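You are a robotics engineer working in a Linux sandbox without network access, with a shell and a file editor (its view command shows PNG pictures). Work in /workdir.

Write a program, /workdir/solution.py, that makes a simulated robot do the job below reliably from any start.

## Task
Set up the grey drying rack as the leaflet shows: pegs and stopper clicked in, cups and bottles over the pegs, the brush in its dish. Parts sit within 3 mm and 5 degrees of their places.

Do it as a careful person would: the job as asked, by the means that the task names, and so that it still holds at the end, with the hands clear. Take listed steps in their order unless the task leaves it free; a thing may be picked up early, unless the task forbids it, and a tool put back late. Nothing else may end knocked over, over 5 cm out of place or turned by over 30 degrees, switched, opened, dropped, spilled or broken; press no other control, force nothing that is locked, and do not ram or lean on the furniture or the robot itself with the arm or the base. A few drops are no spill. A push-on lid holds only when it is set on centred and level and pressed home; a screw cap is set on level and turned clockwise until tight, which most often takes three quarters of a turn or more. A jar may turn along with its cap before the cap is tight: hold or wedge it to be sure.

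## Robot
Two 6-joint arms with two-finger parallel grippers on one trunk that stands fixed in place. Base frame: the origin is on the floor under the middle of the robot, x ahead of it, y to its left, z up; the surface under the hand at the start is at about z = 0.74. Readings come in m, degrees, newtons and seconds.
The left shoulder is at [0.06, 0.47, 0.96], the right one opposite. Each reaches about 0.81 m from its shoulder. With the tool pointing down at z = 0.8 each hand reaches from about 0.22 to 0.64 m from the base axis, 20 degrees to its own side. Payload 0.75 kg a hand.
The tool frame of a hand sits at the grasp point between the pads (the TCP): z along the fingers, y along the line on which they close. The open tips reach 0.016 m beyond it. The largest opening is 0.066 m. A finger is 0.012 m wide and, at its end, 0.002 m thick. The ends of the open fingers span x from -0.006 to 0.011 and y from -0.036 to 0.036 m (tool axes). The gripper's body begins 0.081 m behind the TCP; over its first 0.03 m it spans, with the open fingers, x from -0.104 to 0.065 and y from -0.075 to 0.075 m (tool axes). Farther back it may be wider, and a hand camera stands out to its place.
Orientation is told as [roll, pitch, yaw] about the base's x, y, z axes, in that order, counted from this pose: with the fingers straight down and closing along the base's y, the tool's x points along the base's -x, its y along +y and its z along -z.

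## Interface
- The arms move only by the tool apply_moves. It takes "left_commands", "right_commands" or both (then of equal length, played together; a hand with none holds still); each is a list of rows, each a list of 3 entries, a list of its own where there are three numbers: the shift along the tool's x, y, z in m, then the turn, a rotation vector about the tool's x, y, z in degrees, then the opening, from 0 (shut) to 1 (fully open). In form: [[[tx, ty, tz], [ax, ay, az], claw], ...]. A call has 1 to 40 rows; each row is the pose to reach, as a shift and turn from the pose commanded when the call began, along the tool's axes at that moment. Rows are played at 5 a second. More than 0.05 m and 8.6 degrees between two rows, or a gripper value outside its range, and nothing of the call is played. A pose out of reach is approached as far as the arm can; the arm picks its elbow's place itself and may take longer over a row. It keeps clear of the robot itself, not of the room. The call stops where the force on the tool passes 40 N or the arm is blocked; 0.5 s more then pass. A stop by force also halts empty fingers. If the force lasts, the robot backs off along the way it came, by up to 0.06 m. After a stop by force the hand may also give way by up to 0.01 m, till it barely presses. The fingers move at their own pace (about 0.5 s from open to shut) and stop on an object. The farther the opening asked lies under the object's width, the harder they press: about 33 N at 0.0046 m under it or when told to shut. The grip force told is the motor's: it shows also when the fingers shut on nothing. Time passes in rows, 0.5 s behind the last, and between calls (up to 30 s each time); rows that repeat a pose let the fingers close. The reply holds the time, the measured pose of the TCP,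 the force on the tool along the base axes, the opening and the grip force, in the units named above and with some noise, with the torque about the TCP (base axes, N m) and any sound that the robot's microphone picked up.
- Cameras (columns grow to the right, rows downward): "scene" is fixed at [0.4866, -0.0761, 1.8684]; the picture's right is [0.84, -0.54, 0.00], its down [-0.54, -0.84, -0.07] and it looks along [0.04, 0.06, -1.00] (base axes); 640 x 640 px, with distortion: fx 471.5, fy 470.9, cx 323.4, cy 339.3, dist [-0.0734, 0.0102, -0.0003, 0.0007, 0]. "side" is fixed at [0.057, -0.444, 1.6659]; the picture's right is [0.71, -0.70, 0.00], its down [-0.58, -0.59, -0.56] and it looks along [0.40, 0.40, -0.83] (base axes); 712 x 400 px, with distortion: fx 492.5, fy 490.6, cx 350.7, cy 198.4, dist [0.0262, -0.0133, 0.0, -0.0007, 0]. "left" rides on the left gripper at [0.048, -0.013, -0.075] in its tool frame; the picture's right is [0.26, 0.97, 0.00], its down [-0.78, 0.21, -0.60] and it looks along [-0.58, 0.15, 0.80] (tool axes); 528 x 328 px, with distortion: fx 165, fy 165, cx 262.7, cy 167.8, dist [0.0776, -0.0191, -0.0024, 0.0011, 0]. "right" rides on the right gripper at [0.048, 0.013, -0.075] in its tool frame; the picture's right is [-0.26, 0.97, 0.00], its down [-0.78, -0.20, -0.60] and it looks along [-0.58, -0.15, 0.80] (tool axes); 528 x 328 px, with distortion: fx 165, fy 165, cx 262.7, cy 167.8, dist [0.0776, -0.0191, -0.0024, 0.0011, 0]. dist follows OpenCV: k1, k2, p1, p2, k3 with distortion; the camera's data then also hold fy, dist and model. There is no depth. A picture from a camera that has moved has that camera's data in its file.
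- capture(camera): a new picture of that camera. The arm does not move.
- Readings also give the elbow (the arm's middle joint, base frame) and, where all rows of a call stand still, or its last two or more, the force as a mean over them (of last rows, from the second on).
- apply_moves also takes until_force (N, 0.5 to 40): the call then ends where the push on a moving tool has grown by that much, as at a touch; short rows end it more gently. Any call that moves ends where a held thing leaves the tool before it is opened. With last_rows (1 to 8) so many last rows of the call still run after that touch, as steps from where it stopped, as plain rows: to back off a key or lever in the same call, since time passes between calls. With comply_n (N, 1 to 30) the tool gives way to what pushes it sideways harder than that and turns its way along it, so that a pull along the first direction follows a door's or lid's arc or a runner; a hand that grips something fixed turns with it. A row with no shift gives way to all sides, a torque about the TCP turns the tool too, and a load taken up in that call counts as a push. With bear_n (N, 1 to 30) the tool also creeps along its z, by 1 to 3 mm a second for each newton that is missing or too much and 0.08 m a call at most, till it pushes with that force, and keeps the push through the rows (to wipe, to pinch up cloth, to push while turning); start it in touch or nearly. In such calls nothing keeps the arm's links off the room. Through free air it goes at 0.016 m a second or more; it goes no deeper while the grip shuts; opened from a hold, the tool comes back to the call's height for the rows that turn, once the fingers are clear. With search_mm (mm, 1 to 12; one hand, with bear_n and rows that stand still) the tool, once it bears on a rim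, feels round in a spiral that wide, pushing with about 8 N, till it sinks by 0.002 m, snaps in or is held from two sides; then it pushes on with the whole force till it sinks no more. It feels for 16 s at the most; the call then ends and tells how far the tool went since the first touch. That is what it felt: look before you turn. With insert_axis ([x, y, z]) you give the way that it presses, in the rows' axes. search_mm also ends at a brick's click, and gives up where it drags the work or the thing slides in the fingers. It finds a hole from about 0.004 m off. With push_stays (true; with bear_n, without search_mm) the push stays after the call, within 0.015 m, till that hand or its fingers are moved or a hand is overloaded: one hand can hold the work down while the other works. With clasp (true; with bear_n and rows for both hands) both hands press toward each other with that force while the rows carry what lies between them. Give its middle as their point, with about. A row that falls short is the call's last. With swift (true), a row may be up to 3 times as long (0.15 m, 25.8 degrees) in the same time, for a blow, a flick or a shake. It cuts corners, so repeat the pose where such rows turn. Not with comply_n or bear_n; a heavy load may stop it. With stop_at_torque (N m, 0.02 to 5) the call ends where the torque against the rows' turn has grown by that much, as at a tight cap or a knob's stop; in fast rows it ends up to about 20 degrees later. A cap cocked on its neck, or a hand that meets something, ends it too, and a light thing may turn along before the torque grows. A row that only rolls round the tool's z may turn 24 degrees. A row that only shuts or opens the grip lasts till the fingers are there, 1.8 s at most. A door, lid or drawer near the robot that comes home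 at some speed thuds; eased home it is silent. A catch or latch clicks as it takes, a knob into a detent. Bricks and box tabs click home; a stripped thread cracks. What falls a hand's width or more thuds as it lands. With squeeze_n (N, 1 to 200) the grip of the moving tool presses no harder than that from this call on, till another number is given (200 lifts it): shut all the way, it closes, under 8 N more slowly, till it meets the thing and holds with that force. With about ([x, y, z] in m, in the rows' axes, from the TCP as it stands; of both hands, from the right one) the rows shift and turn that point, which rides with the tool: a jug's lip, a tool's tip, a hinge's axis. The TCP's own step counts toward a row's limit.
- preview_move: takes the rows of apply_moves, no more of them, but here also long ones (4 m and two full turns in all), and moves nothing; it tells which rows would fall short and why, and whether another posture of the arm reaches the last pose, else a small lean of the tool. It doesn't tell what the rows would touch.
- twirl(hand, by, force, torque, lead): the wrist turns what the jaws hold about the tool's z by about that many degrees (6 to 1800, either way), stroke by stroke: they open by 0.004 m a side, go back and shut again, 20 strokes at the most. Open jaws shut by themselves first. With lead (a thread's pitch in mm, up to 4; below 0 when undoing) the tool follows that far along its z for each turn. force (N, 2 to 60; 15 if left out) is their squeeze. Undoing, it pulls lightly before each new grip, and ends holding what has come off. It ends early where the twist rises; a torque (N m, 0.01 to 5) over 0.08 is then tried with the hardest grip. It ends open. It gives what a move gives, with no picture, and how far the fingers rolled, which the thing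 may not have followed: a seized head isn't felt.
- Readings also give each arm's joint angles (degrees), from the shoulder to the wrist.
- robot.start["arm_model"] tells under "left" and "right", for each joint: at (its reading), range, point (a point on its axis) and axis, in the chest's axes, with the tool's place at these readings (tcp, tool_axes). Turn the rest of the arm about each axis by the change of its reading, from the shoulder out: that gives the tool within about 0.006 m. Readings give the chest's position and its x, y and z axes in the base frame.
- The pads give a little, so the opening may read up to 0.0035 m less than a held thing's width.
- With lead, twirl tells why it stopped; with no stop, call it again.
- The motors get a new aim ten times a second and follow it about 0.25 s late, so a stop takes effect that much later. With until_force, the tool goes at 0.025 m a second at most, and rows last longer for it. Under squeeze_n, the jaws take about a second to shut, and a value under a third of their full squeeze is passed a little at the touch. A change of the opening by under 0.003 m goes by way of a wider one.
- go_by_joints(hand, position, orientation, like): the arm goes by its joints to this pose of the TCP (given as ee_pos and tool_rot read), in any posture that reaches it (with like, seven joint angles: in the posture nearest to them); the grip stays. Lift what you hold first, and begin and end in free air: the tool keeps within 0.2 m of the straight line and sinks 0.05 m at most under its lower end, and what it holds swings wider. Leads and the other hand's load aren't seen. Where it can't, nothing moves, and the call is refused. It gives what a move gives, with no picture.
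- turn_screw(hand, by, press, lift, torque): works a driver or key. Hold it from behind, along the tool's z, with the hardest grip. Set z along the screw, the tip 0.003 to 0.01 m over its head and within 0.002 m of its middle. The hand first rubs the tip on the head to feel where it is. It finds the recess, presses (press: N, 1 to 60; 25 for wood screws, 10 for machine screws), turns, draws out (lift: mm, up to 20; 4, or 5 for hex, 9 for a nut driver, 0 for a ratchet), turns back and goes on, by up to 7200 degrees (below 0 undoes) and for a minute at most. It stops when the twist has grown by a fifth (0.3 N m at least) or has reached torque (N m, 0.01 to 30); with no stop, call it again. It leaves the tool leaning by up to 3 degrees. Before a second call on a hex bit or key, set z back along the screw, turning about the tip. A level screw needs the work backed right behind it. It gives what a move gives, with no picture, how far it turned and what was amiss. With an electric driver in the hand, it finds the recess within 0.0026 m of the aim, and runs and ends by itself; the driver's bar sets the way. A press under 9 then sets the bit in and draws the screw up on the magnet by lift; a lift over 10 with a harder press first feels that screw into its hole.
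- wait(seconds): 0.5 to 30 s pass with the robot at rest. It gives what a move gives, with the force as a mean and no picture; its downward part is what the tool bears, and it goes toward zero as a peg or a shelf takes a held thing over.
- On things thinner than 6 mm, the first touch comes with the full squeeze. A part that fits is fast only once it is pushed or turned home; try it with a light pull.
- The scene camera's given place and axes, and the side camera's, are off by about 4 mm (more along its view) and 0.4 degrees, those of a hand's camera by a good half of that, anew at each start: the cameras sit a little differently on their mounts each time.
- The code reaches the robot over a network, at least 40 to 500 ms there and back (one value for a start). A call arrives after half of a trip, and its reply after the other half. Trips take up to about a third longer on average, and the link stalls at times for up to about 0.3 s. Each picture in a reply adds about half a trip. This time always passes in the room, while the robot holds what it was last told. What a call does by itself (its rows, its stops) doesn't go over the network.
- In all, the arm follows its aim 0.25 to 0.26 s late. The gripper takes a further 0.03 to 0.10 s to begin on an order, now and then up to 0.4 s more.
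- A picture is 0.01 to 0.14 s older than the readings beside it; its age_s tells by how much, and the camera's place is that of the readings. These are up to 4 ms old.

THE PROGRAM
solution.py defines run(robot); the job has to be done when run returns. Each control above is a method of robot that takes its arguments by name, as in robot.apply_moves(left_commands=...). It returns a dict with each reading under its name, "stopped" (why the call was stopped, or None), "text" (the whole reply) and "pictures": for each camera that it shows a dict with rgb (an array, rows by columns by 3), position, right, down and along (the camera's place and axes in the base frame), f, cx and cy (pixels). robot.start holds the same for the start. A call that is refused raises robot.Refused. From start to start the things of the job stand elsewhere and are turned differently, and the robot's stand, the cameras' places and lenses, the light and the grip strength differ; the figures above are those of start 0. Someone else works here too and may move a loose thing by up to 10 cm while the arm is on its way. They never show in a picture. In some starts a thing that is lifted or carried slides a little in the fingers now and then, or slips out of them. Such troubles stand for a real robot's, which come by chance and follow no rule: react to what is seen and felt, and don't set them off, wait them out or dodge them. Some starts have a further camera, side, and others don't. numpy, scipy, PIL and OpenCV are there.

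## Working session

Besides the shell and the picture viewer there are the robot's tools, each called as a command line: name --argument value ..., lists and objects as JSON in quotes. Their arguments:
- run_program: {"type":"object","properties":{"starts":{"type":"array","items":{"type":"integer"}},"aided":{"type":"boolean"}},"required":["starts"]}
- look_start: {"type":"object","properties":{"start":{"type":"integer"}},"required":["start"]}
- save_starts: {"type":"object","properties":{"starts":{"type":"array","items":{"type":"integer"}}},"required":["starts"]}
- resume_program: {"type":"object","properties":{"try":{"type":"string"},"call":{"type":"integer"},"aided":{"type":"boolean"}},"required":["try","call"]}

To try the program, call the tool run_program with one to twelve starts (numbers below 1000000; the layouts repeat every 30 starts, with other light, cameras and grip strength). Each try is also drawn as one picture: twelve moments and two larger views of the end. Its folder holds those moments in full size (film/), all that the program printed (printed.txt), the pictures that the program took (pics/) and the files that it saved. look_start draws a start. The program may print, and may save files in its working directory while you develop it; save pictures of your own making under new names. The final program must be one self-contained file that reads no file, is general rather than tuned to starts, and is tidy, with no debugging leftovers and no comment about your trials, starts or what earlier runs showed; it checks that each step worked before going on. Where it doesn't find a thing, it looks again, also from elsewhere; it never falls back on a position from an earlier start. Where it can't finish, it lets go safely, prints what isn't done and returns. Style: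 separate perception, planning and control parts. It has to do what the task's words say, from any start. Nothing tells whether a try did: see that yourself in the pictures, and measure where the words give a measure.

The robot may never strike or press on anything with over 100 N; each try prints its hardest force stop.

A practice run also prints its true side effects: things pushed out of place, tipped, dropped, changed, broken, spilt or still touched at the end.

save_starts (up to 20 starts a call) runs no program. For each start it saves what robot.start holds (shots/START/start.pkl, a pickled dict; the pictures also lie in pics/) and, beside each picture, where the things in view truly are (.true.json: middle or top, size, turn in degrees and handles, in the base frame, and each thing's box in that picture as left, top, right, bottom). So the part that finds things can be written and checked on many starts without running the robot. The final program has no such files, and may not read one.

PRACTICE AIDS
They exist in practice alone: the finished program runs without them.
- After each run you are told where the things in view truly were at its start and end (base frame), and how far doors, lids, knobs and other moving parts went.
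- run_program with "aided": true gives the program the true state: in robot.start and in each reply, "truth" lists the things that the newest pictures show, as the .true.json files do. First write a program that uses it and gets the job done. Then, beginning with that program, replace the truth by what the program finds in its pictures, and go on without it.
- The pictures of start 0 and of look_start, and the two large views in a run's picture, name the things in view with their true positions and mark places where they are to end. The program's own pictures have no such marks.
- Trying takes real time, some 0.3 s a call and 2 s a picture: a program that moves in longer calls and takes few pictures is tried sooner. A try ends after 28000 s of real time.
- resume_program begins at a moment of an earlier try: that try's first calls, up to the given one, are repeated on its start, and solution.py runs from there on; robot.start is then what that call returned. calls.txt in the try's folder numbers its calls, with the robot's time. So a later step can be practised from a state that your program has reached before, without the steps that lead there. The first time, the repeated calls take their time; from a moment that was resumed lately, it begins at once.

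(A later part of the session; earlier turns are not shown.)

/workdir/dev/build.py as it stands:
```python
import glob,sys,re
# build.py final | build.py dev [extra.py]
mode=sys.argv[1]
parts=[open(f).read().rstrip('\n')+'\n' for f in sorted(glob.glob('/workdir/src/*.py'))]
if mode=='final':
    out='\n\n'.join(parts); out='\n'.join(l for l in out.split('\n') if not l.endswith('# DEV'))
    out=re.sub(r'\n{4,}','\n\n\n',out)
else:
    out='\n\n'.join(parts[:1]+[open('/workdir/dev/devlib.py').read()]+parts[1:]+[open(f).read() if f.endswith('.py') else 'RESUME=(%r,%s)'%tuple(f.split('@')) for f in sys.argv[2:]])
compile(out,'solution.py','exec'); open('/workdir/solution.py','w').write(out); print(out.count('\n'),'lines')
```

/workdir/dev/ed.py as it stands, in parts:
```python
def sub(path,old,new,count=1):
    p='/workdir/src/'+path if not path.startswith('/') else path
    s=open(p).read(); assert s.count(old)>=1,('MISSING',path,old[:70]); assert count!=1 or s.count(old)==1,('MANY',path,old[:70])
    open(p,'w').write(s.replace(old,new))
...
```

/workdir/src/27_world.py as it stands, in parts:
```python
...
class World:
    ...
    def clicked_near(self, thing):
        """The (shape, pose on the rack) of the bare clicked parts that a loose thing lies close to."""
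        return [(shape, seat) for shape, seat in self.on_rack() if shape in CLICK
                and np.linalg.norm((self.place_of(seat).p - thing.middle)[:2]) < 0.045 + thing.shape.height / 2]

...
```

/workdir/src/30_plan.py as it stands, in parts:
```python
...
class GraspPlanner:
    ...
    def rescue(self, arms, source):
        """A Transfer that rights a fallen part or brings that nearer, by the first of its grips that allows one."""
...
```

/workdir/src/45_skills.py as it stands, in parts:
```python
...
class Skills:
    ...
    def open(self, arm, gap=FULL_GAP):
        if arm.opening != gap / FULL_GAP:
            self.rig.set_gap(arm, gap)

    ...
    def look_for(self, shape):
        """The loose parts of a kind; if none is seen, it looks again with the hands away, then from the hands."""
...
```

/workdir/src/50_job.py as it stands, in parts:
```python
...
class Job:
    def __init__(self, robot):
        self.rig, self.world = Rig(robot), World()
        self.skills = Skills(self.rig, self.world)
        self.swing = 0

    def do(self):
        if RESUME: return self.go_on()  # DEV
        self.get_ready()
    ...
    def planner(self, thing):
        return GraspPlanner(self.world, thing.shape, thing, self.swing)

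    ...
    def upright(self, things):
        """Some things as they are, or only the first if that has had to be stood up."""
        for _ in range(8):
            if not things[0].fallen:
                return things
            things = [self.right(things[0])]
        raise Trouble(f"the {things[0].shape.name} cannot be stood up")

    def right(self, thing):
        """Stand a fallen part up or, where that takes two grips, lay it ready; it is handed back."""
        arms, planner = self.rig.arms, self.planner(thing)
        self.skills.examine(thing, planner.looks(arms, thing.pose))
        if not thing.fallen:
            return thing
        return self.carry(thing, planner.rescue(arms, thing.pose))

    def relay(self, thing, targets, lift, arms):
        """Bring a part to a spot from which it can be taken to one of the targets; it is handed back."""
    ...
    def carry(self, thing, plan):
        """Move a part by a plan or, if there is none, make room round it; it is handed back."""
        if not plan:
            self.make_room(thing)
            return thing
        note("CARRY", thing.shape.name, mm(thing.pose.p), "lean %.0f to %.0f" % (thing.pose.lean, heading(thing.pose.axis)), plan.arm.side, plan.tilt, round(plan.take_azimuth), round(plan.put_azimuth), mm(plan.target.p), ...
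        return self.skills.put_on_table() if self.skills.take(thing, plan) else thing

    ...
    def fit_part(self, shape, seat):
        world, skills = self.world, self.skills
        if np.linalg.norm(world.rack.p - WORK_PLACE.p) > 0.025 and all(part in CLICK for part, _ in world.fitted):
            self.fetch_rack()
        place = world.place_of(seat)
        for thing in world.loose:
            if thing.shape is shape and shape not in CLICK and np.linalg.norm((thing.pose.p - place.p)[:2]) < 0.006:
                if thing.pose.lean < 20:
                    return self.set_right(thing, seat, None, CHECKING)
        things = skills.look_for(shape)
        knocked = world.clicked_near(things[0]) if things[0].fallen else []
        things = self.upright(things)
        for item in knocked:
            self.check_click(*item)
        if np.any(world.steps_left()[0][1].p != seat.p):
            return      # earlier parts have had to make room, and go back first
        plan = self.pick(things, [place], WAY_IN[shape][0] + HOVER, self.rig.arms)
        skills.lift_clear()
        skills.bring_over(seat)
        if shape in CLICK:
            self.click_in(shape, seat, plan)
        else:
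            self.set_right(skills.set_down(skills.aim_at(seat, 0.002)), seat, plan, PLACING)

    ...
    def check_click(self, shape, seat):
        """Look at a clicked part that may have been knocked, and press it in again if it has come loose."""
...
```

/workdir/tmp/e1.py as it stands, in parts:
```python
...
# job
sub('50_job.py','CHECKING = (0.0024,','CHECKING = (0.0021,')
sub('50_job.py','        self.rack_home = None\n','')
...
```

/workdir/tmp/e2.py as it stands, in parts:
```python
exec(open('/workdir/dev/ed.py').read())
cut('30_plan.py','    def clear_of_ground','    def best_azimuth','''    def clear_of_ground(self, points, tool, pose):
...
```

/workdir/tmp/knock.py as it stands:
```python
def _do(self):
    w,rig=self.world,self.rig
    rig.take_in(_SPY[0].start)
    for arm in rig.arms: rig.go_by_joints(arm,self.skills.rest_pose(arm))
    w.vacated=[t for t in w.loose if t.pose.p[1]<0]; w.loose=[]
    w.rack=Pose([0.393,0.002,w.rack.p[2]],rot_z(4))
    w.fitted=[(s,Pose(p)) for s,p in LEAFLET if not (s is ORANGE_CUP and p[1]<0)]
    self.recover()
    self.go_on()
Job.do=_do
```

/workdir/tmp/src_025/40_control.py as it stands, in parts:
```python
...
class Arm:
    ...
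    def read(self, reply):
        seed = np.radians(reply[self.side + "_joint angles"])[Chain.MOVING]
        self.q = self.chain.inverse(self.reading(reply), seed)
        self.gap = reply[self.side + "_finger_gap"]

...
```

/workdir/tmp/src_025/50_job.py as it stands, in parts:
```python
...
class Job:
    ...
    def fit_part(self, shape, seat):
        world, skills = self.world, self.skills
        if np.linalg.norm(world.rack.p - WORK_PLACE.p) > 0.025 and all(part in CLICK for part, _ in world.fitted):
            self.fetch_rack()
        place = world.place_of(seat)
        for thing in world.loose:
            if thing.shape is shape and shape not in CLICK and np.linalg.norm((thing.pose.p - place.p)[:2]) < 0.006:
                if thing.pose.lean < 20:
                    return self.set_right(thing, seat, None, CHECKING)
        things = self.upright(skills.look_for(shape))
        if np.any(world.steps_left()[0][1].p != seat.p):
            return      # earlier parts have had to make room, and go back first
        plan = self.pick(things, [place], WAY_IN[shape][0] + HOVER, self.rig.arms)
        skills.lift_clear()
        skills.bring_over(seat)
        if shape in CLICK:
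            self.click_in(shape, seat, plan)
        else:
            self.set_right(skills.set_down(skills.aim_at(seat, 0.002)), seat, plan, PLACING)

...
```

```bash
cd /workdir && cat src/30_plan.py src/05_model.py
```

```text
# ----------------------------------------------------------------------------
# Planning: grasps and paths that are within reach and clear of things
# ----------------------------------------------------------------------------

LONGEST_STRETCH = 0.594
EASY_STRETCH = 0.565
EASY_TILT = 18
HOVER = 0.012
LONGEST_SLIDE = 0.02
DIP = 0.015                 # how far under its path a soft arm may pass
MIDDLE_SPOTS = [(x, y) for x in (0.29, 0.255, 0.225) for y in (0.0, -0.04, 0.04, -0.07, 0.07)]
SIDE_SPOTS = np.array([(0.31, 0.29), (0.31, 0.39), (0.26, 0.26), (0.33, 0.48)])
TABLE_SPOTS = [*SIDE_SPOTS, *SIDE_SPOTS * [1, -1], (0.29, 0.0), (0.215, 0.0)]


def edge_points(corners, spacing):
    """Points spread over the lines between all pairs of corners."""
    points = np.vstack([np.linspace(a, b, 2 + int(np.linalg.norm(b - a) / spacing))
                        for i, a in enumerate(corners) for b in corners[:i]])
    return points[np.unique(np.rint(points / spacing), axis=0, return_index=True)[1]]


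FINGER_POINTS = np.vstack([edge_points(hull, 0.008) for hull in FINGER_HULLS] + FINGER_HULLS)
BODY_POINTS = np.vstack([np.vstack([edge_points(box_corners(*box), 0.014), box_corners(*box)]) for box in HAND_BOXES])


def hand_points(gap):
    return np.vstack([BODY_POINTS] + [FINGER_POINTS * flip + shift for flip, shift in finger_sides(gap)])


def solid_points(shape):
    heights = np.union1d(shape.profile[:, 1], np.arange(0, shape.height, 0.015))
    return np.vstack([circle(np.interp(z, *shape.profile.T[::-1]), z, 12) for z in heights])


def distance_to_things(points, things):
    """The least distance from some points to the (shape, pose) pairs; zero where they touch."""
    least, low, high = 1.0, points.min(0), points.max(0)
    for shape, pose in things:
        middle = pose.p + pose.axis * shape.height / 2
        if np.linalg.norm(middle - np.clip(middle, low, high)) > np.hypot(shape.radius, shape.height / 2) + 0.04:
            continue
        local = pose.inverse().apply(points)
        r, z = np.hypot(local[:, :1], local[:, 1:2]), local[:, 2:]
        lower, upper = shape.profile[:-1], shape.profile[1:]
        beside = np.maximum(r - np.maximum(lower[:, 0], upper[:, 0]), 0)
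        beyond = np.maximum(np.maximum(z - upper[:, 1], lower[:, 1] - z), 0)
        least = min(least, float(np.hypot(beside, beyond).min()))
    return least


def distance_to_room(points):
    """The least distance from some points to the robot's platform and the leaflet, less a margin."""
    x, y, z = points.T
    platform = np.maximum(x - PLATFORM_EDGE, z - PLATFORM_Z)
    leaflet = np.maximum((LEAFLET_FOOT + LEAFLET_SLOPE * (z - TABLE_Z) - x) * 0.86, np.abs(y) - LEAFLET_HALF)
    return float(min(platform.min(), leaflet.min())) - 0.008


def room_for(points, poses, things):
    """The least clearance of points that ride with the tool through some poses."""
    placed = [pose.apply(points) for pose in poses]
    return min(min(distance_to_things(p, things), distance_to_room(p)) for p in placed)


def between(a, b, shares):
    step = a.step_to(b)
    return [a.nudged(share * step) for share in shares]


def along(waypoints, spacing=0.02):
    """Poses close together on the straight lines through some waypoints."""
    poses = []
    for a, b in zip(waypoints, waypoints[1:]):
        step = a.step_to(b)
        count = 1 + int((np.linalg.norm(step[:3]) + 0.1 * np.linalg.norm(step[3:])) / spacing)
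        poses += between(a, b, np.arange(1, count + 1) / count)
    return poses


def backed_off(pose, distance):
    return pose.shifted(-distance * pose.axis)


def opening_for(shape, cramped):
    """How wide the fingers are as they come to a thing; cramped tells that it may lie close to others."""
    return min(FULL_GAP, shape.grip_width + 0.014) if cramped else FULL_GAP


def grasp_pose(shape, pose, azimuth, tilt):
    """The tool's pose for holding a thing, its tips off the ground; azimuth and tilt are counted in the thing's frame."""
    R = pose.R @ tool_axes(azimuth, tilt)
    level = 0.0195 - shape.depth_under(shape.grip_height, pose.lean)
    rolled = level + abs(R[2, 1]) * opening_for(shape, True) / 2
    depth = max(shape.grip_depth, level, min(rolled, 0.013))
    return Pose(pose.p + shape.grip_height * pose.axis - R @ [PAD_MIDDLE, 0, depth], R)


def stand_off(shape, tilt):
    """How far back from its grasp the fingertips are clear of a thing."""
    c, s = np.cos(np.radians(tilt)), np.sin(np.radians(tilt))
    end = shape.height - shape.grip_height if c > 0 else shape.grip_height
    return 0.018 - shape.grip_depth + min((end + 0.014) / max(abs(c), 0.01), (shape.radius + 0.014) / max(abs(s), 0.01))


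def easy_axes(arm, point, swing=0):
    """The attitude in which an arm most easily holds its tool at a point, swung round by some degrees."""
    return tool_axes(heading(point - arm.chain.shoulder) + swing, EASY_TILT)


class Transfer:
    """How one arm takes a thing to a target pose; shape is the variant that tells where it is gripped."""

    def __init__(self, arm, shape, tilt, take_azimuth, put_azimuth, target, cost=0.0, cramped=False):
        self.arm, self.shape, self.tilt, self.target, self.cost = arm, shape, tilt, target, cost
        self.take_azimuth, self.put_azimuth = take_azimuth, put_azimuth
        self.opening = opening_for(shape, cramped)


class GraspPlanner:
    """Finds ways to handle one part among the others.

    swing varies them from one attempt to the next; with it, the fingers may also pass closer in a cramped place."""

    TILTS = sorted(range(-150, 151, 5), key=lambda tilt: abs(tilt - EASY_TILT))
    AZIMUTHS = np.arange(-180, 180, 15)
    SPINS = np.array([rot_z(azimuth) for azimuth in AZIMUTHS])

    def __init__(self, world, shape, thing=None, swing=0):
        self.world, self.shape, self.thing, self.swing = world, shape, thing, swing
        self.things = world.obstacles(thing)

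    def clear_of_ground(self, points, tool, pose):
        """Whether the hand keeps above the level that the part at pose rests on, and above a rack beside it."""
        placed, level = tool.apply(points), pose.p[2] - self.shape.depth_under(0, pose.lean)
        higher = self.world.over_rack(placed) & ~self.world.over_rack(middle_of(self.shape, pose))
        return np.all(placed[:, 2] - np.where(higher, TABLE_Z + RACK_FLOOR, level) > 0.0025 - 0.1 * points[:, 2])

    def best_azimuth(self, arm, pose, tilt, lift, bound=np.inf, cramped=False):
        """The cheapest way to hold the part at a pose with this tilt: (cost, azimuth), or None if none is under bound."""
        points = hand_points(opening_for(self.shape, cramped))
        first = 0 if pose.lean > 1 else heading(pose.p - arm.chain.shoulder)
        axes = pose.R @ self.SPINS @ tool_axes(first, tilt)
        turn, swung = (turn_between(axes, easy_axes(arm, pose.p, swing)) for swing in (0, self.swing))
        pitch, roll = np.degrees(np.arctan2(-axes[:, 2, 0], -axes[:, 2, 2])), 57.3 * axes[:, 2, 1]
        costs = (swung / 45) ** 2 + ((pitch - EASY_TILT) / 36) ** 2 + (roll / 15) ** 2
        costs[(turn > 136) | (pitch < (-36 if cramped else -16)) | (pitch > 61) | (np.abs(roll) > 35)] = np.inf
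        best = None
        for cost, azimuth in sorted(zip(costs, first + self.AZIMUTHS)):
            if cost >= bound:
                break
            grasp = grasp_pose(self.shape, pose, azimuth, tilt)
            poses = [grasp, backed_off(grasp, stand_off(self.shape, tilt) / 2), grasp.raised(lift)]
            stretch = max(map(arm.stretch, poses))
            if stretch > LONGEST_STRETCH or not self.clear_of_ground(points, grasp, pose) or not arm.chain.reaches(grasp):
                continue
            room = room_for(points, poses, self.things)
            cost += (max(stretch - EASY_STRETCH, 0) / 0.02) ** 2 + (max(0.016 - room, 0) / 0.006) ** 2
            if room > (0.0005 if cramped and self.swing else 0.003) and cost < bound:
                best, bound = (cost, azimuth), cost
        return best

    def transfer(self, arms, source, targets, lift=0.03, cramped=False):
        """The cheapest Transfer from a pose to one of some others, or None; lift is how far it is lowered at the end."""
        best, bound, cramped = None, np.inf, cramped or source.lean > 1
        for arm, tilt in ((arm, tilt) for arm in arms for tilt in self.TILTS):
            take = self.best_azimuth(arm, source, tilt, 0.05, bound, cramped)
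            for target in targets if take else ():
                put = self.best_azimuth(arm, target, tilt, lift, bound - take[0])
                if put:
                    bound = take[0] + put[0]
                    best = Transfer(arm, self.shape, tilt, take[1], put[1], target, bound, cramped)
        return best

    def has_room(self, pose, room):
        points = pose.apply(solid_points(self.shape))
        return (distance_to_things(points, self.things) > room and distance_to_room(points) > 0
                and not self.world.over_rack(points, 0.012).any())

    def free_spots(self, spots):
        """Upright poses at those of some places on the table that are well clear of everything."""
        return [pose for pose in (Pose([x, y, TABLE_Z]) for x, y in spots) if self.has_room(pose, 0.035)]

    def any_spots(self):
        """Upright poses where parts as wide as this one have stood before, and on the bare table."""
        vacated = [thing.pose for thing in self.world.vacated[::-1] if thing.shape.radius >= self.shape.radius]
        return [pose for pose in vacated if self.has_room(pose, 0.012)][:5] + self.free_spots(TABLE_SPOTS)

    def righting(self, arms, source):
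        """A Transfer that stands a fallen part up, or lets it go so nearly upright that it rights itself."""
        spots = self.any_spots()
        return self.transfer(arms, source, spots) or self.transfer(arms, source, [
            resting(self.shape, spot.p, self.shape.tipping_lean / 2, heading(spot.p - arm.chain.shoulder) + turn)
            for spot in spots for arm in arms for turn in (0, -45, 45)])

    def laying_ready(self, arms, source):
        """A Transfer that lays a fallen part down so that a second grip can right it."""
        shape = self.shape
        release = np.clip(source.lean, shape.lying_lean, (shape.lying_lean + shape.upending_lean) / 2)
        for turn, spot in ((turn, spot) for turn in (0, -45, 45, -90, 90) for spot in self.any_spots()):
            arm = min(arms, key=lambda arm: np.linalg.norm(spot.p - arm.chain.shoulder))
            target, lying = (resting(shape, spot.p, lean, heading(spot.p - arm.chain.shoulder) + turn)
                             for lean in (release, shape.lying_lean))
            plan = self.has_room(lying, 0.025) and self.transfer(arms, source, [target])
            if plan and self.righting([arm], lying):
                return plan
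        return None

    def bringing_near(self, arms, source):
        """A Transfer that sets a part that is upside down where an arm can turn it over."""
        for spot in self.free_spots(TABLE_SPOTS) if source.lean > 150 else ():
            arm = min(arms, key=lambda arm: np.linalg.norm(spot.p - arm.chain.shoulder))
            target = resting(self.shape, spot.p, 180, heading(spot.p - arm.chain.shoulder))
            plan = self.transfer(arms, source, [target])
            if plan and self.laying_ready([arm], target):
                return plan
        return None

    def rescue(self, arms, source):
        """A Transfer that rights a fallen part or brings that nearer, by the first of its grips that allows one."""
        for shape in self.shape.variants:
            planner = GraspPlanner(self.world, shape, self.thing, self.swing)
            able = [arm for arm in arms
                    if any(planner.best_azimuth(arm, source, tilt, 0.05, cramped=True) for tilt in self.TILTS)]
            for way in (planner.righting, planner.laying_ready, planner.bringing_near) if able else ():
                plan = way(able, source)
                if plan:
                    return plan
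        return None

    def clearing(self, arms, source, point):
        """A Transfer that takes the part from beside a point to one side of the table."""
        if source.lean > 1:
            return self.rescue(arms, source)
        spots = [spot for spot in self.any_spots() if abs(spot.p[1]) > 0.15 and np.linalg.norm(spot.p - point) > 0.11]
        return self.transfer(arms, source, spots, cramped=True)

    def putting_down(self, arm, tilt):
        """A Transfer that frees a hand which holds the part with some tilt, leaving it upright if that can be."""
        for lean in (0, self.shape.tipping_lean / 2, self.shape.lying_lean, 60):
            for turn, spot in ((turn, spot) for turn in (0, 180, -45, 45) for spot in self.any_spots()):
                target = resting(self.shape, spot.p, lean, heading(spot.p - arm.chain.shoulder) + turn)
                way = self.has_room(target, 0.012) and self.best_azimuth(arm, target, tilt, 0.03)
                if way:
                    return Transfer(arm, self.shape, tilt, way[1], way[1], target)
        return None

    def looks(self, arms, pose):
        """Up to three (arm, tool pose) pairs for a slanting look at the part, each from another side."""
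        middle, looks = middle_of(self.shape, pose), []
        arms = sorted(arms, key=lambda arm: np.linalg.norm(middle - arm.chain.shoulder))
        for arm, turn in ((arm, turn) for arm in arms for turn in (0, -40, 40)):
            for tilt, away in ((25, 0.08), (45, 0.08), (10, 0.1), (25, 0.14), (45, 0.14)):
                R = tool_axes(heading(middle - arm.chain.shoulder) + self.swing + turn, tilt)
                look = Pose(middle - R @ [0.015, 0, away + self.shape.height / 3], R)
                if (arm.stretch(look) < LONGEST_STRETCH and arm.chain.reaches(look)
                        and room_for(hand_points(FULL_GAP), [look], self.things) > 0.012):
                    looks.append((arm, look))
                    break
        return looks[:3]


def in_way_of_rack(shape, pose, start, goal):
    """Whether the rack would meet a thing as it slides from start to goal."""
    return any(np.all(np.abs(rack.inverse().apply(pose.p)[:2]) < RACK_HALF + shape.radius + [0.025, 0.005])
               for rack in along([start, goal])) and pose.p[2] < TRAY_Z - 0.002


def rim_pinch(arm, rack, tilt):
    """The tool's pose for pinching the middle of the rack's front rim."""
    R = tool_axes(rack.yaw - 90 * arm.sign, tilt)
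    return Pose(rack.apply([0.002 - RACK_HALF[0], 0, 0.0015]) - R @ TIP_MIDDLE, R)


def way_to_rim(arms, rack):
    """The (arm, tilt) that reaches the rack's front rim with the fingers most nearly upright, or None."""
    for arm, tilt in ((arm, tilt) for tilt in (10, 18, 26) for arm in arms):
        pinch = rim_pinch(arm, rack, tilt)
        if arm.stretch(pinch) < LONGEST_STRETCH and arm.chain.reaches(pinch):
            return arm, tilt
    return None


def within_reach(arm, pose):
    """The pose, drawn towards the shoulder as far as its reach demands."""
    inward = unit((arm.chain.shoulder - pose.p) * [1, 1, 0])
    while arm.stretch(pose) > LONGEST_STRETCH + 0.002 and pose.p[2] < 1.3:
        pose = pose.shifted(0.002 * inward)
    return pose


def leg(chain, q, goal):
    """Waypoints from a posture to a goal: straight on or, where the wrist could not follow that, by the joints."""
    if chain.follows(along([chain.forward(q)[0], goal], 0.04), q):
        return [goal]
    end = chain.posture(goal)
    count = 1 + int(np.abs(end - q).max() / 0.2)
    return [chain.forward(q + (end - q) * k / count)[0] for k in range(1, count)] + [goal]


def plan_route(arm, goal, points, lowest, things):
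    """Waypoints to a goal, up, across and down, no higher than clearance demands.

    points ride with the tool; even if it dips, none of them may cross below the height lowest."""
    chain, start = arm.chain, arm.pose
    floor = lowest + DIP - min((points @ pose.R[2]).min() for pose in (start, goal))
    ends = np.clip(room_for(points, [start, goal], things), 0.006, 0.02)
    best, best_room = None, -1.0
    for height in floor + np.arange(0, 0.21, 0.015):
        over = [within_reach(arm, pose.raised(max(height - pose.p[2], 0))) for pose in (start, goal)]
        across = over[:1] + leg(chain, chain.posture(over[0]), over[1])
        crossing = [pose.raised(-DIP) for pose in over[:1] + along(across)]
        away = [pose for pose in crossing if min(np.linalg.norm(pose.p - end.p) for end in over) > 0.04]
        room = min(room_for(points, crossing, things) + 0.02 - ends, room_for(points, away, things) if away else 1,
                   min(pose.apply(points)[:, 2].min() for pose in crossing) - lowest + 0.025)
        if room > best_room + 0.001:
            best, best_room = across, room
        if room > 0.018:
            break
    return leg(chain, chain.inverse(start, arm.q), best[0]) + best[1:] + [goal]
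# ----------------------------------------------------------------------------
# What the things look like (metres)
# ----------------------------------------------------------------------------

TABLE_Z = 0.74
TRAY_Z = 0.744
TABLE = np.array([[0.17, -0.62], [0.82, 0.62]])

BRIGHT = (0.33, 0.34, 0.33)
DARK = (-0.33, -0.34, -0.33)
WHITE = [(0.0, 0.3, 0.7)]
PALE = (-400, 400, -1, 0.15, 0.48)
RACK_GREY = np.array([79.0, 85.0, 91.0])


class Shape:
    """A turned solid.

    profile: (radius, height) pairs in mm from the foot up.
    contrast: mixes of red, green and blue in which it stands out from what is around it.
    colour: its ranges of hue and saturation, and its least brightness.
    grip: the height at which it is gripped, and how far that lies beyond the TCP, in mm.
    other_grips: further heights at which it can be gripped when it has fallen, in mm."""

    def __init__(self, name, profile, contrast, colour=None, grip=(0, 0), other_grips=()):
        self.name, self.contrast, self.colour = name, contrast, colour
        self.variants = [self] + [Shape(name, profile, contrast, colour, (height, 2)) for height in other_grips]
        self.profile = np.array(profile, float) / 1000
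        self.grip_height, self.grip_depth = np.array(grip, float) / 1000
        self.radius, self.height = self.profile.max(0)
        self.grip_width = 2 * np.interp(self.grip_height, self.profile[:, 1], self.profile[:, 0])
        self.lying_lean = min(range(80, 116), key=lambda lean: self.depth_under(0.45 * self.height, lean))
        self.tipping_lean = np.degrees(np.arctan2(self.profile[0, 0], 0.45 * self.height))
        self.upending_lean = np.degrees(np.arctan2(self.profile[-1, 0], -0.55 * self.height))

    def depth_under(self, height, lean):
        """How far its lowest point lies under the point of its axis at some height, when it leans so."""
        r, z = self.profile.T
        return np.max(r * np.sin(np.radians(lean)) + (height - z) * np.cos(np.radians(lean)))


CUP = [(27.7, 0), (24.7, 53.8), (22.2, 56.8)]
BOTTLE = [(23.9, 0), (23.9, 19.5), (28.4, 27), (28.2, 138), (25.2, 141)]
SHORT_PEG = Shape("short peg", [(21, 0), (21, 1), (17, 8), (9.3, 9), (8.2, 40), (5.3, 44)],
                  WHITE, PALE, (29, 3), [19, 36])
TALL_PEG = Shape("tall peg", [(16.5, 0), (16.5, 1), (12.8, 8), (8.7, 9), (7.4, 90), (5.2, 94.3)],
                 [(-0.4, 1, -0.6)], (72, 110, 0.42, 1.1, 0.15), (55, 0), [78, 28])
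STOPPER = Shape("stopper", [(8.7, 0), (8.7, 7.9), (13, 8), (13, 18.5), (10.3, 21.5)],
                [(1, -0.7, -0.3)], (-8, 11, 0.58, 1.1, 0.22), (16, 10), [10])
DISH = Shape("dish", [(26.1, 0), (28.9, 2.6), (28.9, 23.7)], WHITE, PALE, (19, 7), [11])
BRUSH = Shape("brush", [(22.3, 0), (20.8, 22), (21.9, 23), (21.9, 32.3), (19.3, 33.7), (10.7, 37.6), (10.9, 44),
                        (16.1, 49.5), (16, 60.6), (11.5, 65)],
              [(-0.6, 1.8, -1.2), (0.7, 0.1, -0.9), (0.3, 0.5, -0.3)], (30.5, 43, 0.39, 0.78, 0.22), (56, 6), [27])
ORANGE_CUP, YELLOW_CUP, BLUE_CUP = (Shape(name, CUP, contrast, colour, (44, 2), [29, 14]) for name, contrast, colour in (
    ("orange cup", [(1, -0.3, -0.7), (0.7, 0, 0)], (12, 33, 0.55, 1.1, 0.2)),
    ("yellow cup", [(0.3, 0.7, -1), (0.3, 0.4, 0)], (39.5, 64, 0.45, 1.1, 0.2)),
    ("blue cup", [(-1, 0, 1), (0, 0, 0.7)], (200, 230, 0.34, 1.1, 0.12))))
PINK_BOTTLE, PURPLE_BOTTLE = (Shape(name, BOTTLE, contrast, colour, (108, 0), [80, 50]) for name, contrast, colour in (
    ("pink bottle", [(1, -1, 0), (0.5, 0, 0)], (322, 358, 0.22, 0.64, 0.25)),
    ("purple bottle", [(0, -1, 1), (0, 0, 0.5)], (250, 290, 0.3, 1.1, 0.15))))

# The rack's frame lies in the middle of its ribbed floor, x away from the robot and y to its left.
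RACK_FLOOR = 0.0135
RACK_HALF = np.array([0.127, 0.165])
RACK_RIM = 0.005
RIB_PITCH = 0.01256
RIB_WIDTH = 0.0015
STUD = Shape("stud", [(4.9, 0), (4.9, 10.3), (3.5, 11.8)], [BRIGHT])
DRAIN = Shape("drain", [(16, 0), (16, 10)], [BRIGHT])
RING = Shape("ring", [(33, 0), (33, 5)], [BRIGHT])
STUDS = np.array([[-85, 120], [-85, 38], [-85, -44], [-3, 120], [-3, 38], [-3, -44], [81, 115], [81, 15]]) / 1000
DRAIN_AT = np.array([-0.060, -0.122])
RING_AT = np.array([0.074, -0.115])
WALL = 0.003
# How much each kind counts as a mark of the rack that it stands on.
LANDMARKS = {STUD: 1.0, SHORT_PEG: 1.0, TALL_PEG: 1.0, STOPPER: 1.0, ORANGE_CUP: 0.15, YELLOW_CUP: 0.15,
             BLUE_CUP: 0.15, PINK_BOTTLE: 0.1, PURPLE_BOTTLE: 0.1}

# The leaflet's steps: each part with its place on the rack.
LEAFLET = ([(SHORT_PEG, (*STUDS[k], 0)) for k in (5, 2, 4, 1, 3, 0)]
           + [(TALL_PEG, (*STUDS[k], 0)) for k in (7, 6)]
           + [(STOPPER, (*DRAIN_AT, 0.002)), (DISH, (*RING_AT, 0))]
           + [(cup, (*STUDS[k], 0)) for cup, k in ((YELLOW_CUP, 3), (BLUE_CUP, 4), (ORANGE_CUP, 5),
                                                   (ORANGE_CUP, 0), (YELLOW_CUP, 1), (BLUE_CUP, 2))]
           + [(BRUSH, (*RING_AT, 0.004)), (PINK_BOTTLE, (*STUDS[6], 0)), (PURPLE_BOTTLE, (*STUDS[7], 0))])

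# For each kind: how high above its seat it passes over what it goes on, and where it must be in line.
WAY_IN = {SHORT_PEG: (0.015, 0.015), TALL_PEG: (0.015, 0.015), STOPPER: (0.011, 0.011), DISH: (0.012, 0.009),
          BRUSH: (0.027, 0.005), ORANGE_CUP: (0.05, 0.011), YELLOW_CUP: (0.05, 0.011), BLUE_CUP: (0.05, 0.011),
          PINK_BOTTLE: (0.1, 0.011), PURPLE_BOTTLE: (0.1, 0.011)}
# For what clicks in: how high it sits once started, and the height and finger gap at which it is pressed.
CLICK = {SHORT_PEG: (0.0095, 0.0085, 0.024), TALL_PEG: (0.0095, 0.0085, 0.021), STOPPER: (0.0052, 0.0215, 0.008)}

# A finger in the tool's frame, y counted outwards from its pad: knee, tip (two corners) and root.
FINGER_EDGE = np.array([[17.2, 23.5, -31.0], [8.6, 0.1, 16.0], [-2.0, 0.2, 16.2], [-22.0, 5.6, -40.0]]) / 1000
FINGER_HULLS = [np.array(corners) / 1000 for corners in (
    [[8.6, 0, 16], [-2, 0, 16], [19, 27, -38], [20, 0, -40], [-22, 5, -40], [-20, 27, -40], [-28, 5, -62], [20, 0, -62]],
    [[x, y, z] for y in (1, 24) for x, z in ((17, -38), (25, -44), (28.5, -51), (27, -60), (5, -75), (-25, -60))])]

# The gripper's body as boxes in the tool's frame: rail, camera, the bracket opposite it, and wrist.
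HAND_BOXES = [((-0.033, -0.077, -0.125), (0.033, 0.077, -0.080)), ((0.03, -0.028, -0.115), (0.067, 0.028, -0.068)),
              ((-0.106, -0.028, -0.13), (-0.03, 0.028, -0.080)), ((-0.05, -0.04, -0.23), (0.05, 0.04, -0.125))]
FULL_GAP = 0.066
PAD_MIDDLE = 0.0025
TIP_MIDDLE, TIP_CORNER = np.array([0.0033, 0, 0.016]), np.array([0.0076, 0, 0.016])
PLATFORM_EDGE, PLATFORM_Z = 0.168, 0.83
LEAFLET_FOOT, LEAFLET_SLOPE, LEAFLET_HALF = 0.728, 0.58, 0.24
```

```bash
cd /workdir && python - <<'E'
exec(open('/workdir/dev/ed.py').read())
sub('50_job.py','''        self.swing = 0

    def do''','''        self.swing = 0
        self.knocked = []       # clicked parts beside which something has fallen

    def do''')
sub('50_job.py','''        for _ in range(8):
            if not things[0].fallen:
                return things
''','''        for _ in range(8):
            if not things[0].fallen:
                while self.knocked:
                    self.check_click(*self.knocked.pop())
                return things
''')
sub('50_job.py','''        if not thing.fallen:
            return thing
        return self.carry(thing, planner.rescue(arms, thing.pose))
''','''        if not thing.fallen:
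            return thing
        self.knocked += [item for item in self.world.clicked_near(thing) if item not in self.knocked]
        return self.carry(thing, planner.rescue(arms, thing.pose))
''')
sub('50_job.py','''        things = skills.look_for(shape)
        knocked = world.clicked_near(things[0]) if things[0].fallen else []
        things = self.upright(things)
        for item in knocked:
            self.check_click(*item)
''','''        things = self.upright(skills.look_for(shape))
''')
E
grep -n "class Pose" -A25 src/10_geometry.py | head -50; python dev/build.py dev tmp/knock.py 028_start441@44; cat dev/devlib.py | head -80
```

```text
52:class Pose:
53-    """A rigid frame: origin p, and axes in the columns of R."""
54-
55-    def __init__(self, p=(0.0, 0.0, 0.0), R=None):
56-        self.p = np.array(p, float)
57-        self.R = np.eye(3) if R is None else np.array(R, float)
58-
59-    def __matmul__(self, other):
60-        return Pose(self.p + self.R @ other.p, self.R @ other.R)
61-
62-    def inverse(self):
63-        return Pose(-self.R.T @ self.p, self.R.T)
64-
65-    def apply(self, points):
66-        return np.asarray(points, float) @ self.R.T + self.p
67-
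68-    def shifted(self, shift):
69-        return Pose(self.p + shift, self.R)
70-
71-    def raised(self, height):
72-        return Pose(self.p + height * UP, self.R)
73-
74-    def nudged(self, step):
75-        """Shifted by step[:3], and turned about its own origin by step[3:]."""
76-        return Pose(self.p + step[:3], rot(step[3:]) @ self.R)
77-
2456 lines
import pickle, time, os
np.set_printoptions(precision=2, suppress=True, linewidth=220)
class Spy:
    """Wraps the robot: counts calls, logs replies."""
    def __init__(s, robot): s.r=robot; s.start=robot.start; s.Refused=robot.Refused; s.n=0; s.last=robot.start
    def __getattr__(s, name):
        def call(**kw):
            rep=getattr(s.r,name)(**kw); s.n+=1
            if name=='capture' and 'truth' in rep:
                with open('truth.jsonl','a') as f: print(json.dumps([s.n,rep['truth']]),file=f)
            if name!='capture':
                s.last=rep
                with open('joints.txt','a') as f: print(s.n,name,rep['left_joint angles'],rep['right_joint angles'],rep['right_ee_pos'],file=f)
                extra=[l for l in rep['text'].split('\n') if not l.startswith(('clock','left_','right_','chest','left joints','right joints','stops so far'))]
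                if extra or rep['stopped']: note('   reply',name,rep['stopped'],extra)
            return rep
        return call
_LOG=[]; _SPY=[None]
def note(*a):
    if not _LOG: _LOG.append(open('log.txt','w'))
    s=_SPY[0]
    print('%4d %6.1f'%(s.n,s.last['clock']) if s else '',*a,file=_LOG[0],flush=True)
def spy(robot):
    if RESUME: Job.__init__=lambda s,r: None
    _SPY[0]=Spy(robot); return _SPY[0]
def mm(v): return (np.asarray(v)*1000).round(1)
def pstr(step): return '%s %s'%(mm(step[:3]),np.degrees(step[3:]).round(1))
def force(arm): return _SPY[0].last[arm.side+'_wrist_force']
def shot(name,view,groups,sc=2):
    im=cv2.resize((255*np.clip(view.rgb/255,0,1)**.75).astype(np.uint8)[...,::-1],None,fx=sc,fy=sc,interpolation=cv2.INTER_CUBIC)
    for m in groups:
        if not len(m): continue
        o,t=m.measure(view,2)
        for p,oo,tt in zip(m.pixels,o,t): cv2.circle(im,tuple(np.rint((p+0.5)*sc-0.5).astype(int)),1,(0,220,0) if abs(oo)<0.9 and tt>0.15 else (0,0,255),-1)
    if view.width==528: im=im[::-1,::-1].copy()
    cv2.putText(im,'%d %s'%(_SPY[0].n,name),(5,22),0,0.7,(0,255,255),2)
    os.makedirs('shots',exist_ok=True); cv2.imwrite('shots/%04d_%s.jpg'%(_SPY[0].n,name.replace(' ','_')),im,[1,85])

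class _P(pickle.Pickler):
    def persistent_id(s,o):
        if isinstance(o,Spy): return ('spy',)
        if isinstance(o,(type,Shape)):
            for k,v in globals().items():
                if v is o: return ('g',k)
class _U(pickle.Unpickler):
    def persistent_load(s,i): return _SPY[0] if i[0]=='spy' else globals()[i[1]]
def checkpoint(job,name=''):
    os.makedirs('ck',exist_ok=True); _P(open('ck/%d.pkl'%_SPY[0].n,'wb')).dump(job); note('CHECKPOINT',_SPY[0].n,name)
def restore(robot,run,n):
    spy(robot).n=n
    return _U(open('/workdir/runs/%s/ck/%d.pkl'%(run,n),'rb')).load()

def record(arm):
    l=_SPY[0].last
    with open('statics.txt','a') as f: print(_SPY[0].n,arm.sign,*arm.q,*arm.aim,*l[arm.side+'_wrist_force'],*l[arm.side+'_ft_torque'],file=f)

RESUME=None
def resumed(job):
    if not RESUME: return job
    _SPY[0].n=RESUME[1]
    return _U(open('/workdir/runs/%s/ck/%d.pkl'%RESUME,'rb')).load()


import json
def truth_errors(things):
    """Errors of parts in the rack's frame, from a truth list."""
    rack=[t for t in things if 'rack' in t['name']]
    if not rack: return 'no rack'
    R=Pose([*rack[0]['centre'][:2],0],rot_z(rack[0]['yaw']+90)); seats=np.array([p for _,p in LEAFLET])[:,:2]
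    near=lambda t,R:(lambda d:d[np.argmin(np.linalg.norm(d,axis=1))])(R.inverse().apply(t['centre'])[:2]-seats)
    pegs=[t for t in things if 'peg' in t['name'] and np.linalg.norm(near(t,R))<0.006]
    for _ in range(3):
        if len(pegs)>2:
            x=least_squares(lambda x:np.r_[np.ravel([near(t,R.nudged(np.r_[x[:2],0,0,0,x[2]])) for t in pegs]),(R.p[:2]+x[:2]-rack[0]['centre'][:2])],np.zeros(3)).x
            R=R.nudged(np.r_[x[:2],0,0,0,x[2]])
    return 'rack %s %.1f | '%(mm(R.p[:2]),R.yaw)+' '.join('%s%s%s'%(t['name'].split()[0][:3],mm(near(t,R)),'' if not t['tilt'] else 'T%d'%t['tilt']) for t in things if 'rack' not in t['name'] and t not in pegs)
def report(job,name):
    if 'truth' not in _SPY[0].start: return
    for a in job.rig.arms: job.skills.park(a)
    t=truth_errors(_SPY[0].capture(camera='scene')['truth']); note('TRUTH',name,t)
```

resume_program --try "025_start441" --call 644 --aided true

```text
start 441: the program crashed; ended at 956 s after 4 calls; force stops 0; side effects: none; picture: runs/031_start441/film.png
truly, at the start (base frame, m): grey drying rack middle [0.568, 0.01, 0.753], turned -93.0 degrees; yellow espresso cup middle [0.425, -0.334, 0.772], turned -93.0 degrees; blue espresso cup middle [0.42, -0.417, 0.772], turned -93.0 degrees; orange espresso cup middle [0.43, -0.251, 0.772], turned -93.0 degrees; orange espresso cup middle [0.515, -0.256, 0.772], turned -93.0 degrees; yellow espresso cup middle [0.511, -0.339, 0.772], turned -93.0 degrees; blue espresso cup middle [0.506, -0.422, 0.772], turned -93.0 degrees; pink drinking bottle middle [0.629, -0.406, 0.814], turned -93.0 degrees; purple drinking bottle middle [0.636, -0.286, 0.814], turned -93.0 degrees; white brush dish middle [0.597, 0.255, 0.756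], turned -90.0 degrees; round pot brush middle [0.591, 0.4, 0.777], turned -90.0 degrees; short white peg middle [0.441, 0.407, 0.766], turned -90.0 degrees; short white peg middle [0.441, 0.329, 0.766], turned -90.0 degrees; short white peg middle [0.442, 0.251, 0.766], turned -90.0 degrees; short white peg middle [0.513, 0.407, 0.766], turned -90.0 degrees; short white peg middle [0.513, 0.329, 0.766], turned -90.0 degrees
truly, at the end (base frame, m): grey drying rack middle [0.393, 0.002, 0.753], turned -86.0 degrees; yellow espresso cup middle [0.381, 0.122, 0.782], turned -82.0 degrees; blue espresso cup middle [0.388, 0.041, 0.782], turned -44.0 degrees; orange espresso cup middle [0.388, -0.093, 0.78], turned 4.0 degrees; orange espresso cup middle [0.301, 0.116, 0.782], turned -80.0 degrees; yellow espresso cup middle [0.306, 0.034, 0.782], turned -81.0 degrees; blue espresso cup middle [0.312, -0.048, 0.782], turned -41.0 degrees; pink drinking bottle middle [0.467, 0.124, 0.824], turned -74.0 degrees; purple drinking bottle middle [0.473, 0.022, 0.824], turned -60.0 degrees; white brush dish middle [0.476, -0.107, 0.766], turned -157.0 degrees; round pot brush middle [0.476, -0.107, 0.791], turned -169.0 degrees; short white peg middle [0.394, -0.044, 0.778], turned -137.0 degrees; red drain stopper middle [0.342, -0.124, 0.767], turned -141.0 degrees; black ware tray middle [0.533, -0.34, 0.746], turned -93.0 degrees; brown peg tray middle [0.551, 0.33, 0.746], turned -90.0 degrees; black post middle [0.4, -0.755, 0.768], turned -90.0 degrees
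Traceback (most recent call last):
  File "solution.py", line 2438, in run
    job.do()
    ~~~~~~^^
  File "solution.py", line 2453, in _do
    self.go_on()
    ~~~~~~~~~~^^
  File "solution.py", line 2171, in go_on
    self.assemble()
    ~~~~~~~~~~~~~^^
  File "solution.py", line 2349, in assemble
    self.persist(self.fit_part, *self.world.steps_left()[0])
    ~~~~~~~~~~~~^^^^^^^^^^^^^^^^^^^^^^^^^^^^^^^^^^^^^^^^^^^^
  File "solution.py", line 2183, in persist
    return step(*arguments)
  File "solution.py", line 2361, in fit_part
    things = self.upright(skills.look_for(shape))
  File "solution.py", line 2264, in upright
    while self.knocked:
          ^^^^^^^^^^^^
AttributeError: 'Job' object has no attribute 'knocked'
```

```bash
cd /workdir && sed -i 's/^    w,rig=self.world,self.rig$/    w,rig=self.world,self.rig; self.knocked=[]/' tmp/knock.py && python dev/build.py dev tmp/knock.py 028_start441@44
```

```text
2456 lines
```

resume_program --try "025_start441" --call 644 --aided true

```text
start 441: the program ran to its end; ended at 1287 s after 184 calls; force stops 0; side effects: none; picture: runs/032_start441/film.png
truly, at the start (base frame, m): grey drying rack middle [0.568, 0.01, 0.753], turned -93.0 degrees; yellow espresso cup middle [0.425, -0.334, 0.772], turned -93.0 degrees; blue espresso cup middle [0.42, -0.417, 0.772], turned -93.0 degrees; orange espresso cup middle [0.43, -0.251, 0.772], turned -93.0 degrees; orange espresso cup middle [0.515, -0.256, 0.772], turned -93.0 degrees; yellow espresso cup middle [0.511, -0.339, 0.772], turned -93.0 degrees; blue espresso cup middle [0.506, -0.422, 0.772], turned -93.0 degrees; pink drinking bottle middle [0.629, -0.406, 0.814], turned -93.0 degrees; purple drinking bottle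 middle [0.636, -0.286, 0.814], turned -93.0 degrees; white brush dish middle [0.597, 0.255, 0.756], turned -90.0 degrees; round pot brush middle [0.591, 0.4, 0.777], turned -90.0 degrees; short white peg middle [0.441, 0.407, 0.766], turned -90.0 degrees; short white peg middle [0.441, 0.329, 0.766], turned -90.0 degrees; short white peg middle [0.442, 0.251, 0.766], turned -90.0 degrees; short white peg middle [0.513, 0.407, 0.766], turned -90.0 degrees; short white peg middle [0.513, 0.329, 0.766], turned -90.0 degrees
truly, at the end (base frame, m): grey drying rack middle [0.393, 0.003, 0.753], turned -86.0 degrees; yellow espresso cup middle [0.381, 0.122, 0.782], turned -82.0 degrees; blue espresso cup middle [0.388, 0.041, 0.782], turned -44.0 degrees; orange espresso cup middle [0.394, -0.042, 0.782], turned 122.0 degrees; orange espresso cup middle [0.301, 0.117, 0.782], turned -80.0 degrees; yellow espresso cup middle [0.306, 0.035, 0.782], turned -81.0 degrees; blue espresso cup middle [0.312, -0.048, 0.782], turned -41.0 degrees; pink drinking bottle middle [0.467, 0.124, 0.824], turned -74.0 degrees; purple drinking bottle middle [0.473, 0.023, 0.824], turned -60.0 degrees; white brush dish middle [0.476, -0.107, 0.766], turned -157.0 degrees; round pot brush middle [0.476, -0.107, 0.791], turned -169.0 degrees; red drain stopper middle [0.343, -0.124, 0.767], turned -141.0 degrees; black ware tray middle [0.533, -0.34, 0.746], turned -93.0 degrees; brown peg tray middle [0.551, 0.33, 0.746], turned -90.0 degrees; black post middle [0.4, -0.755, 0.768], turned -90.0 degrees
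Trying again, because the short peg does not click in.
Trying again, because the short peg is not where it was.
Trying again, because the short peg is not where it seemed to be.
Trying again, because the short peg is not where it seemed to be.
Trying again, because the short peg is not where it seemed to be.
Trying again, because the short peg is not where it seemed to be.
Stopped, because the short peg is not where it seemed to be.
Not done: short peg
```

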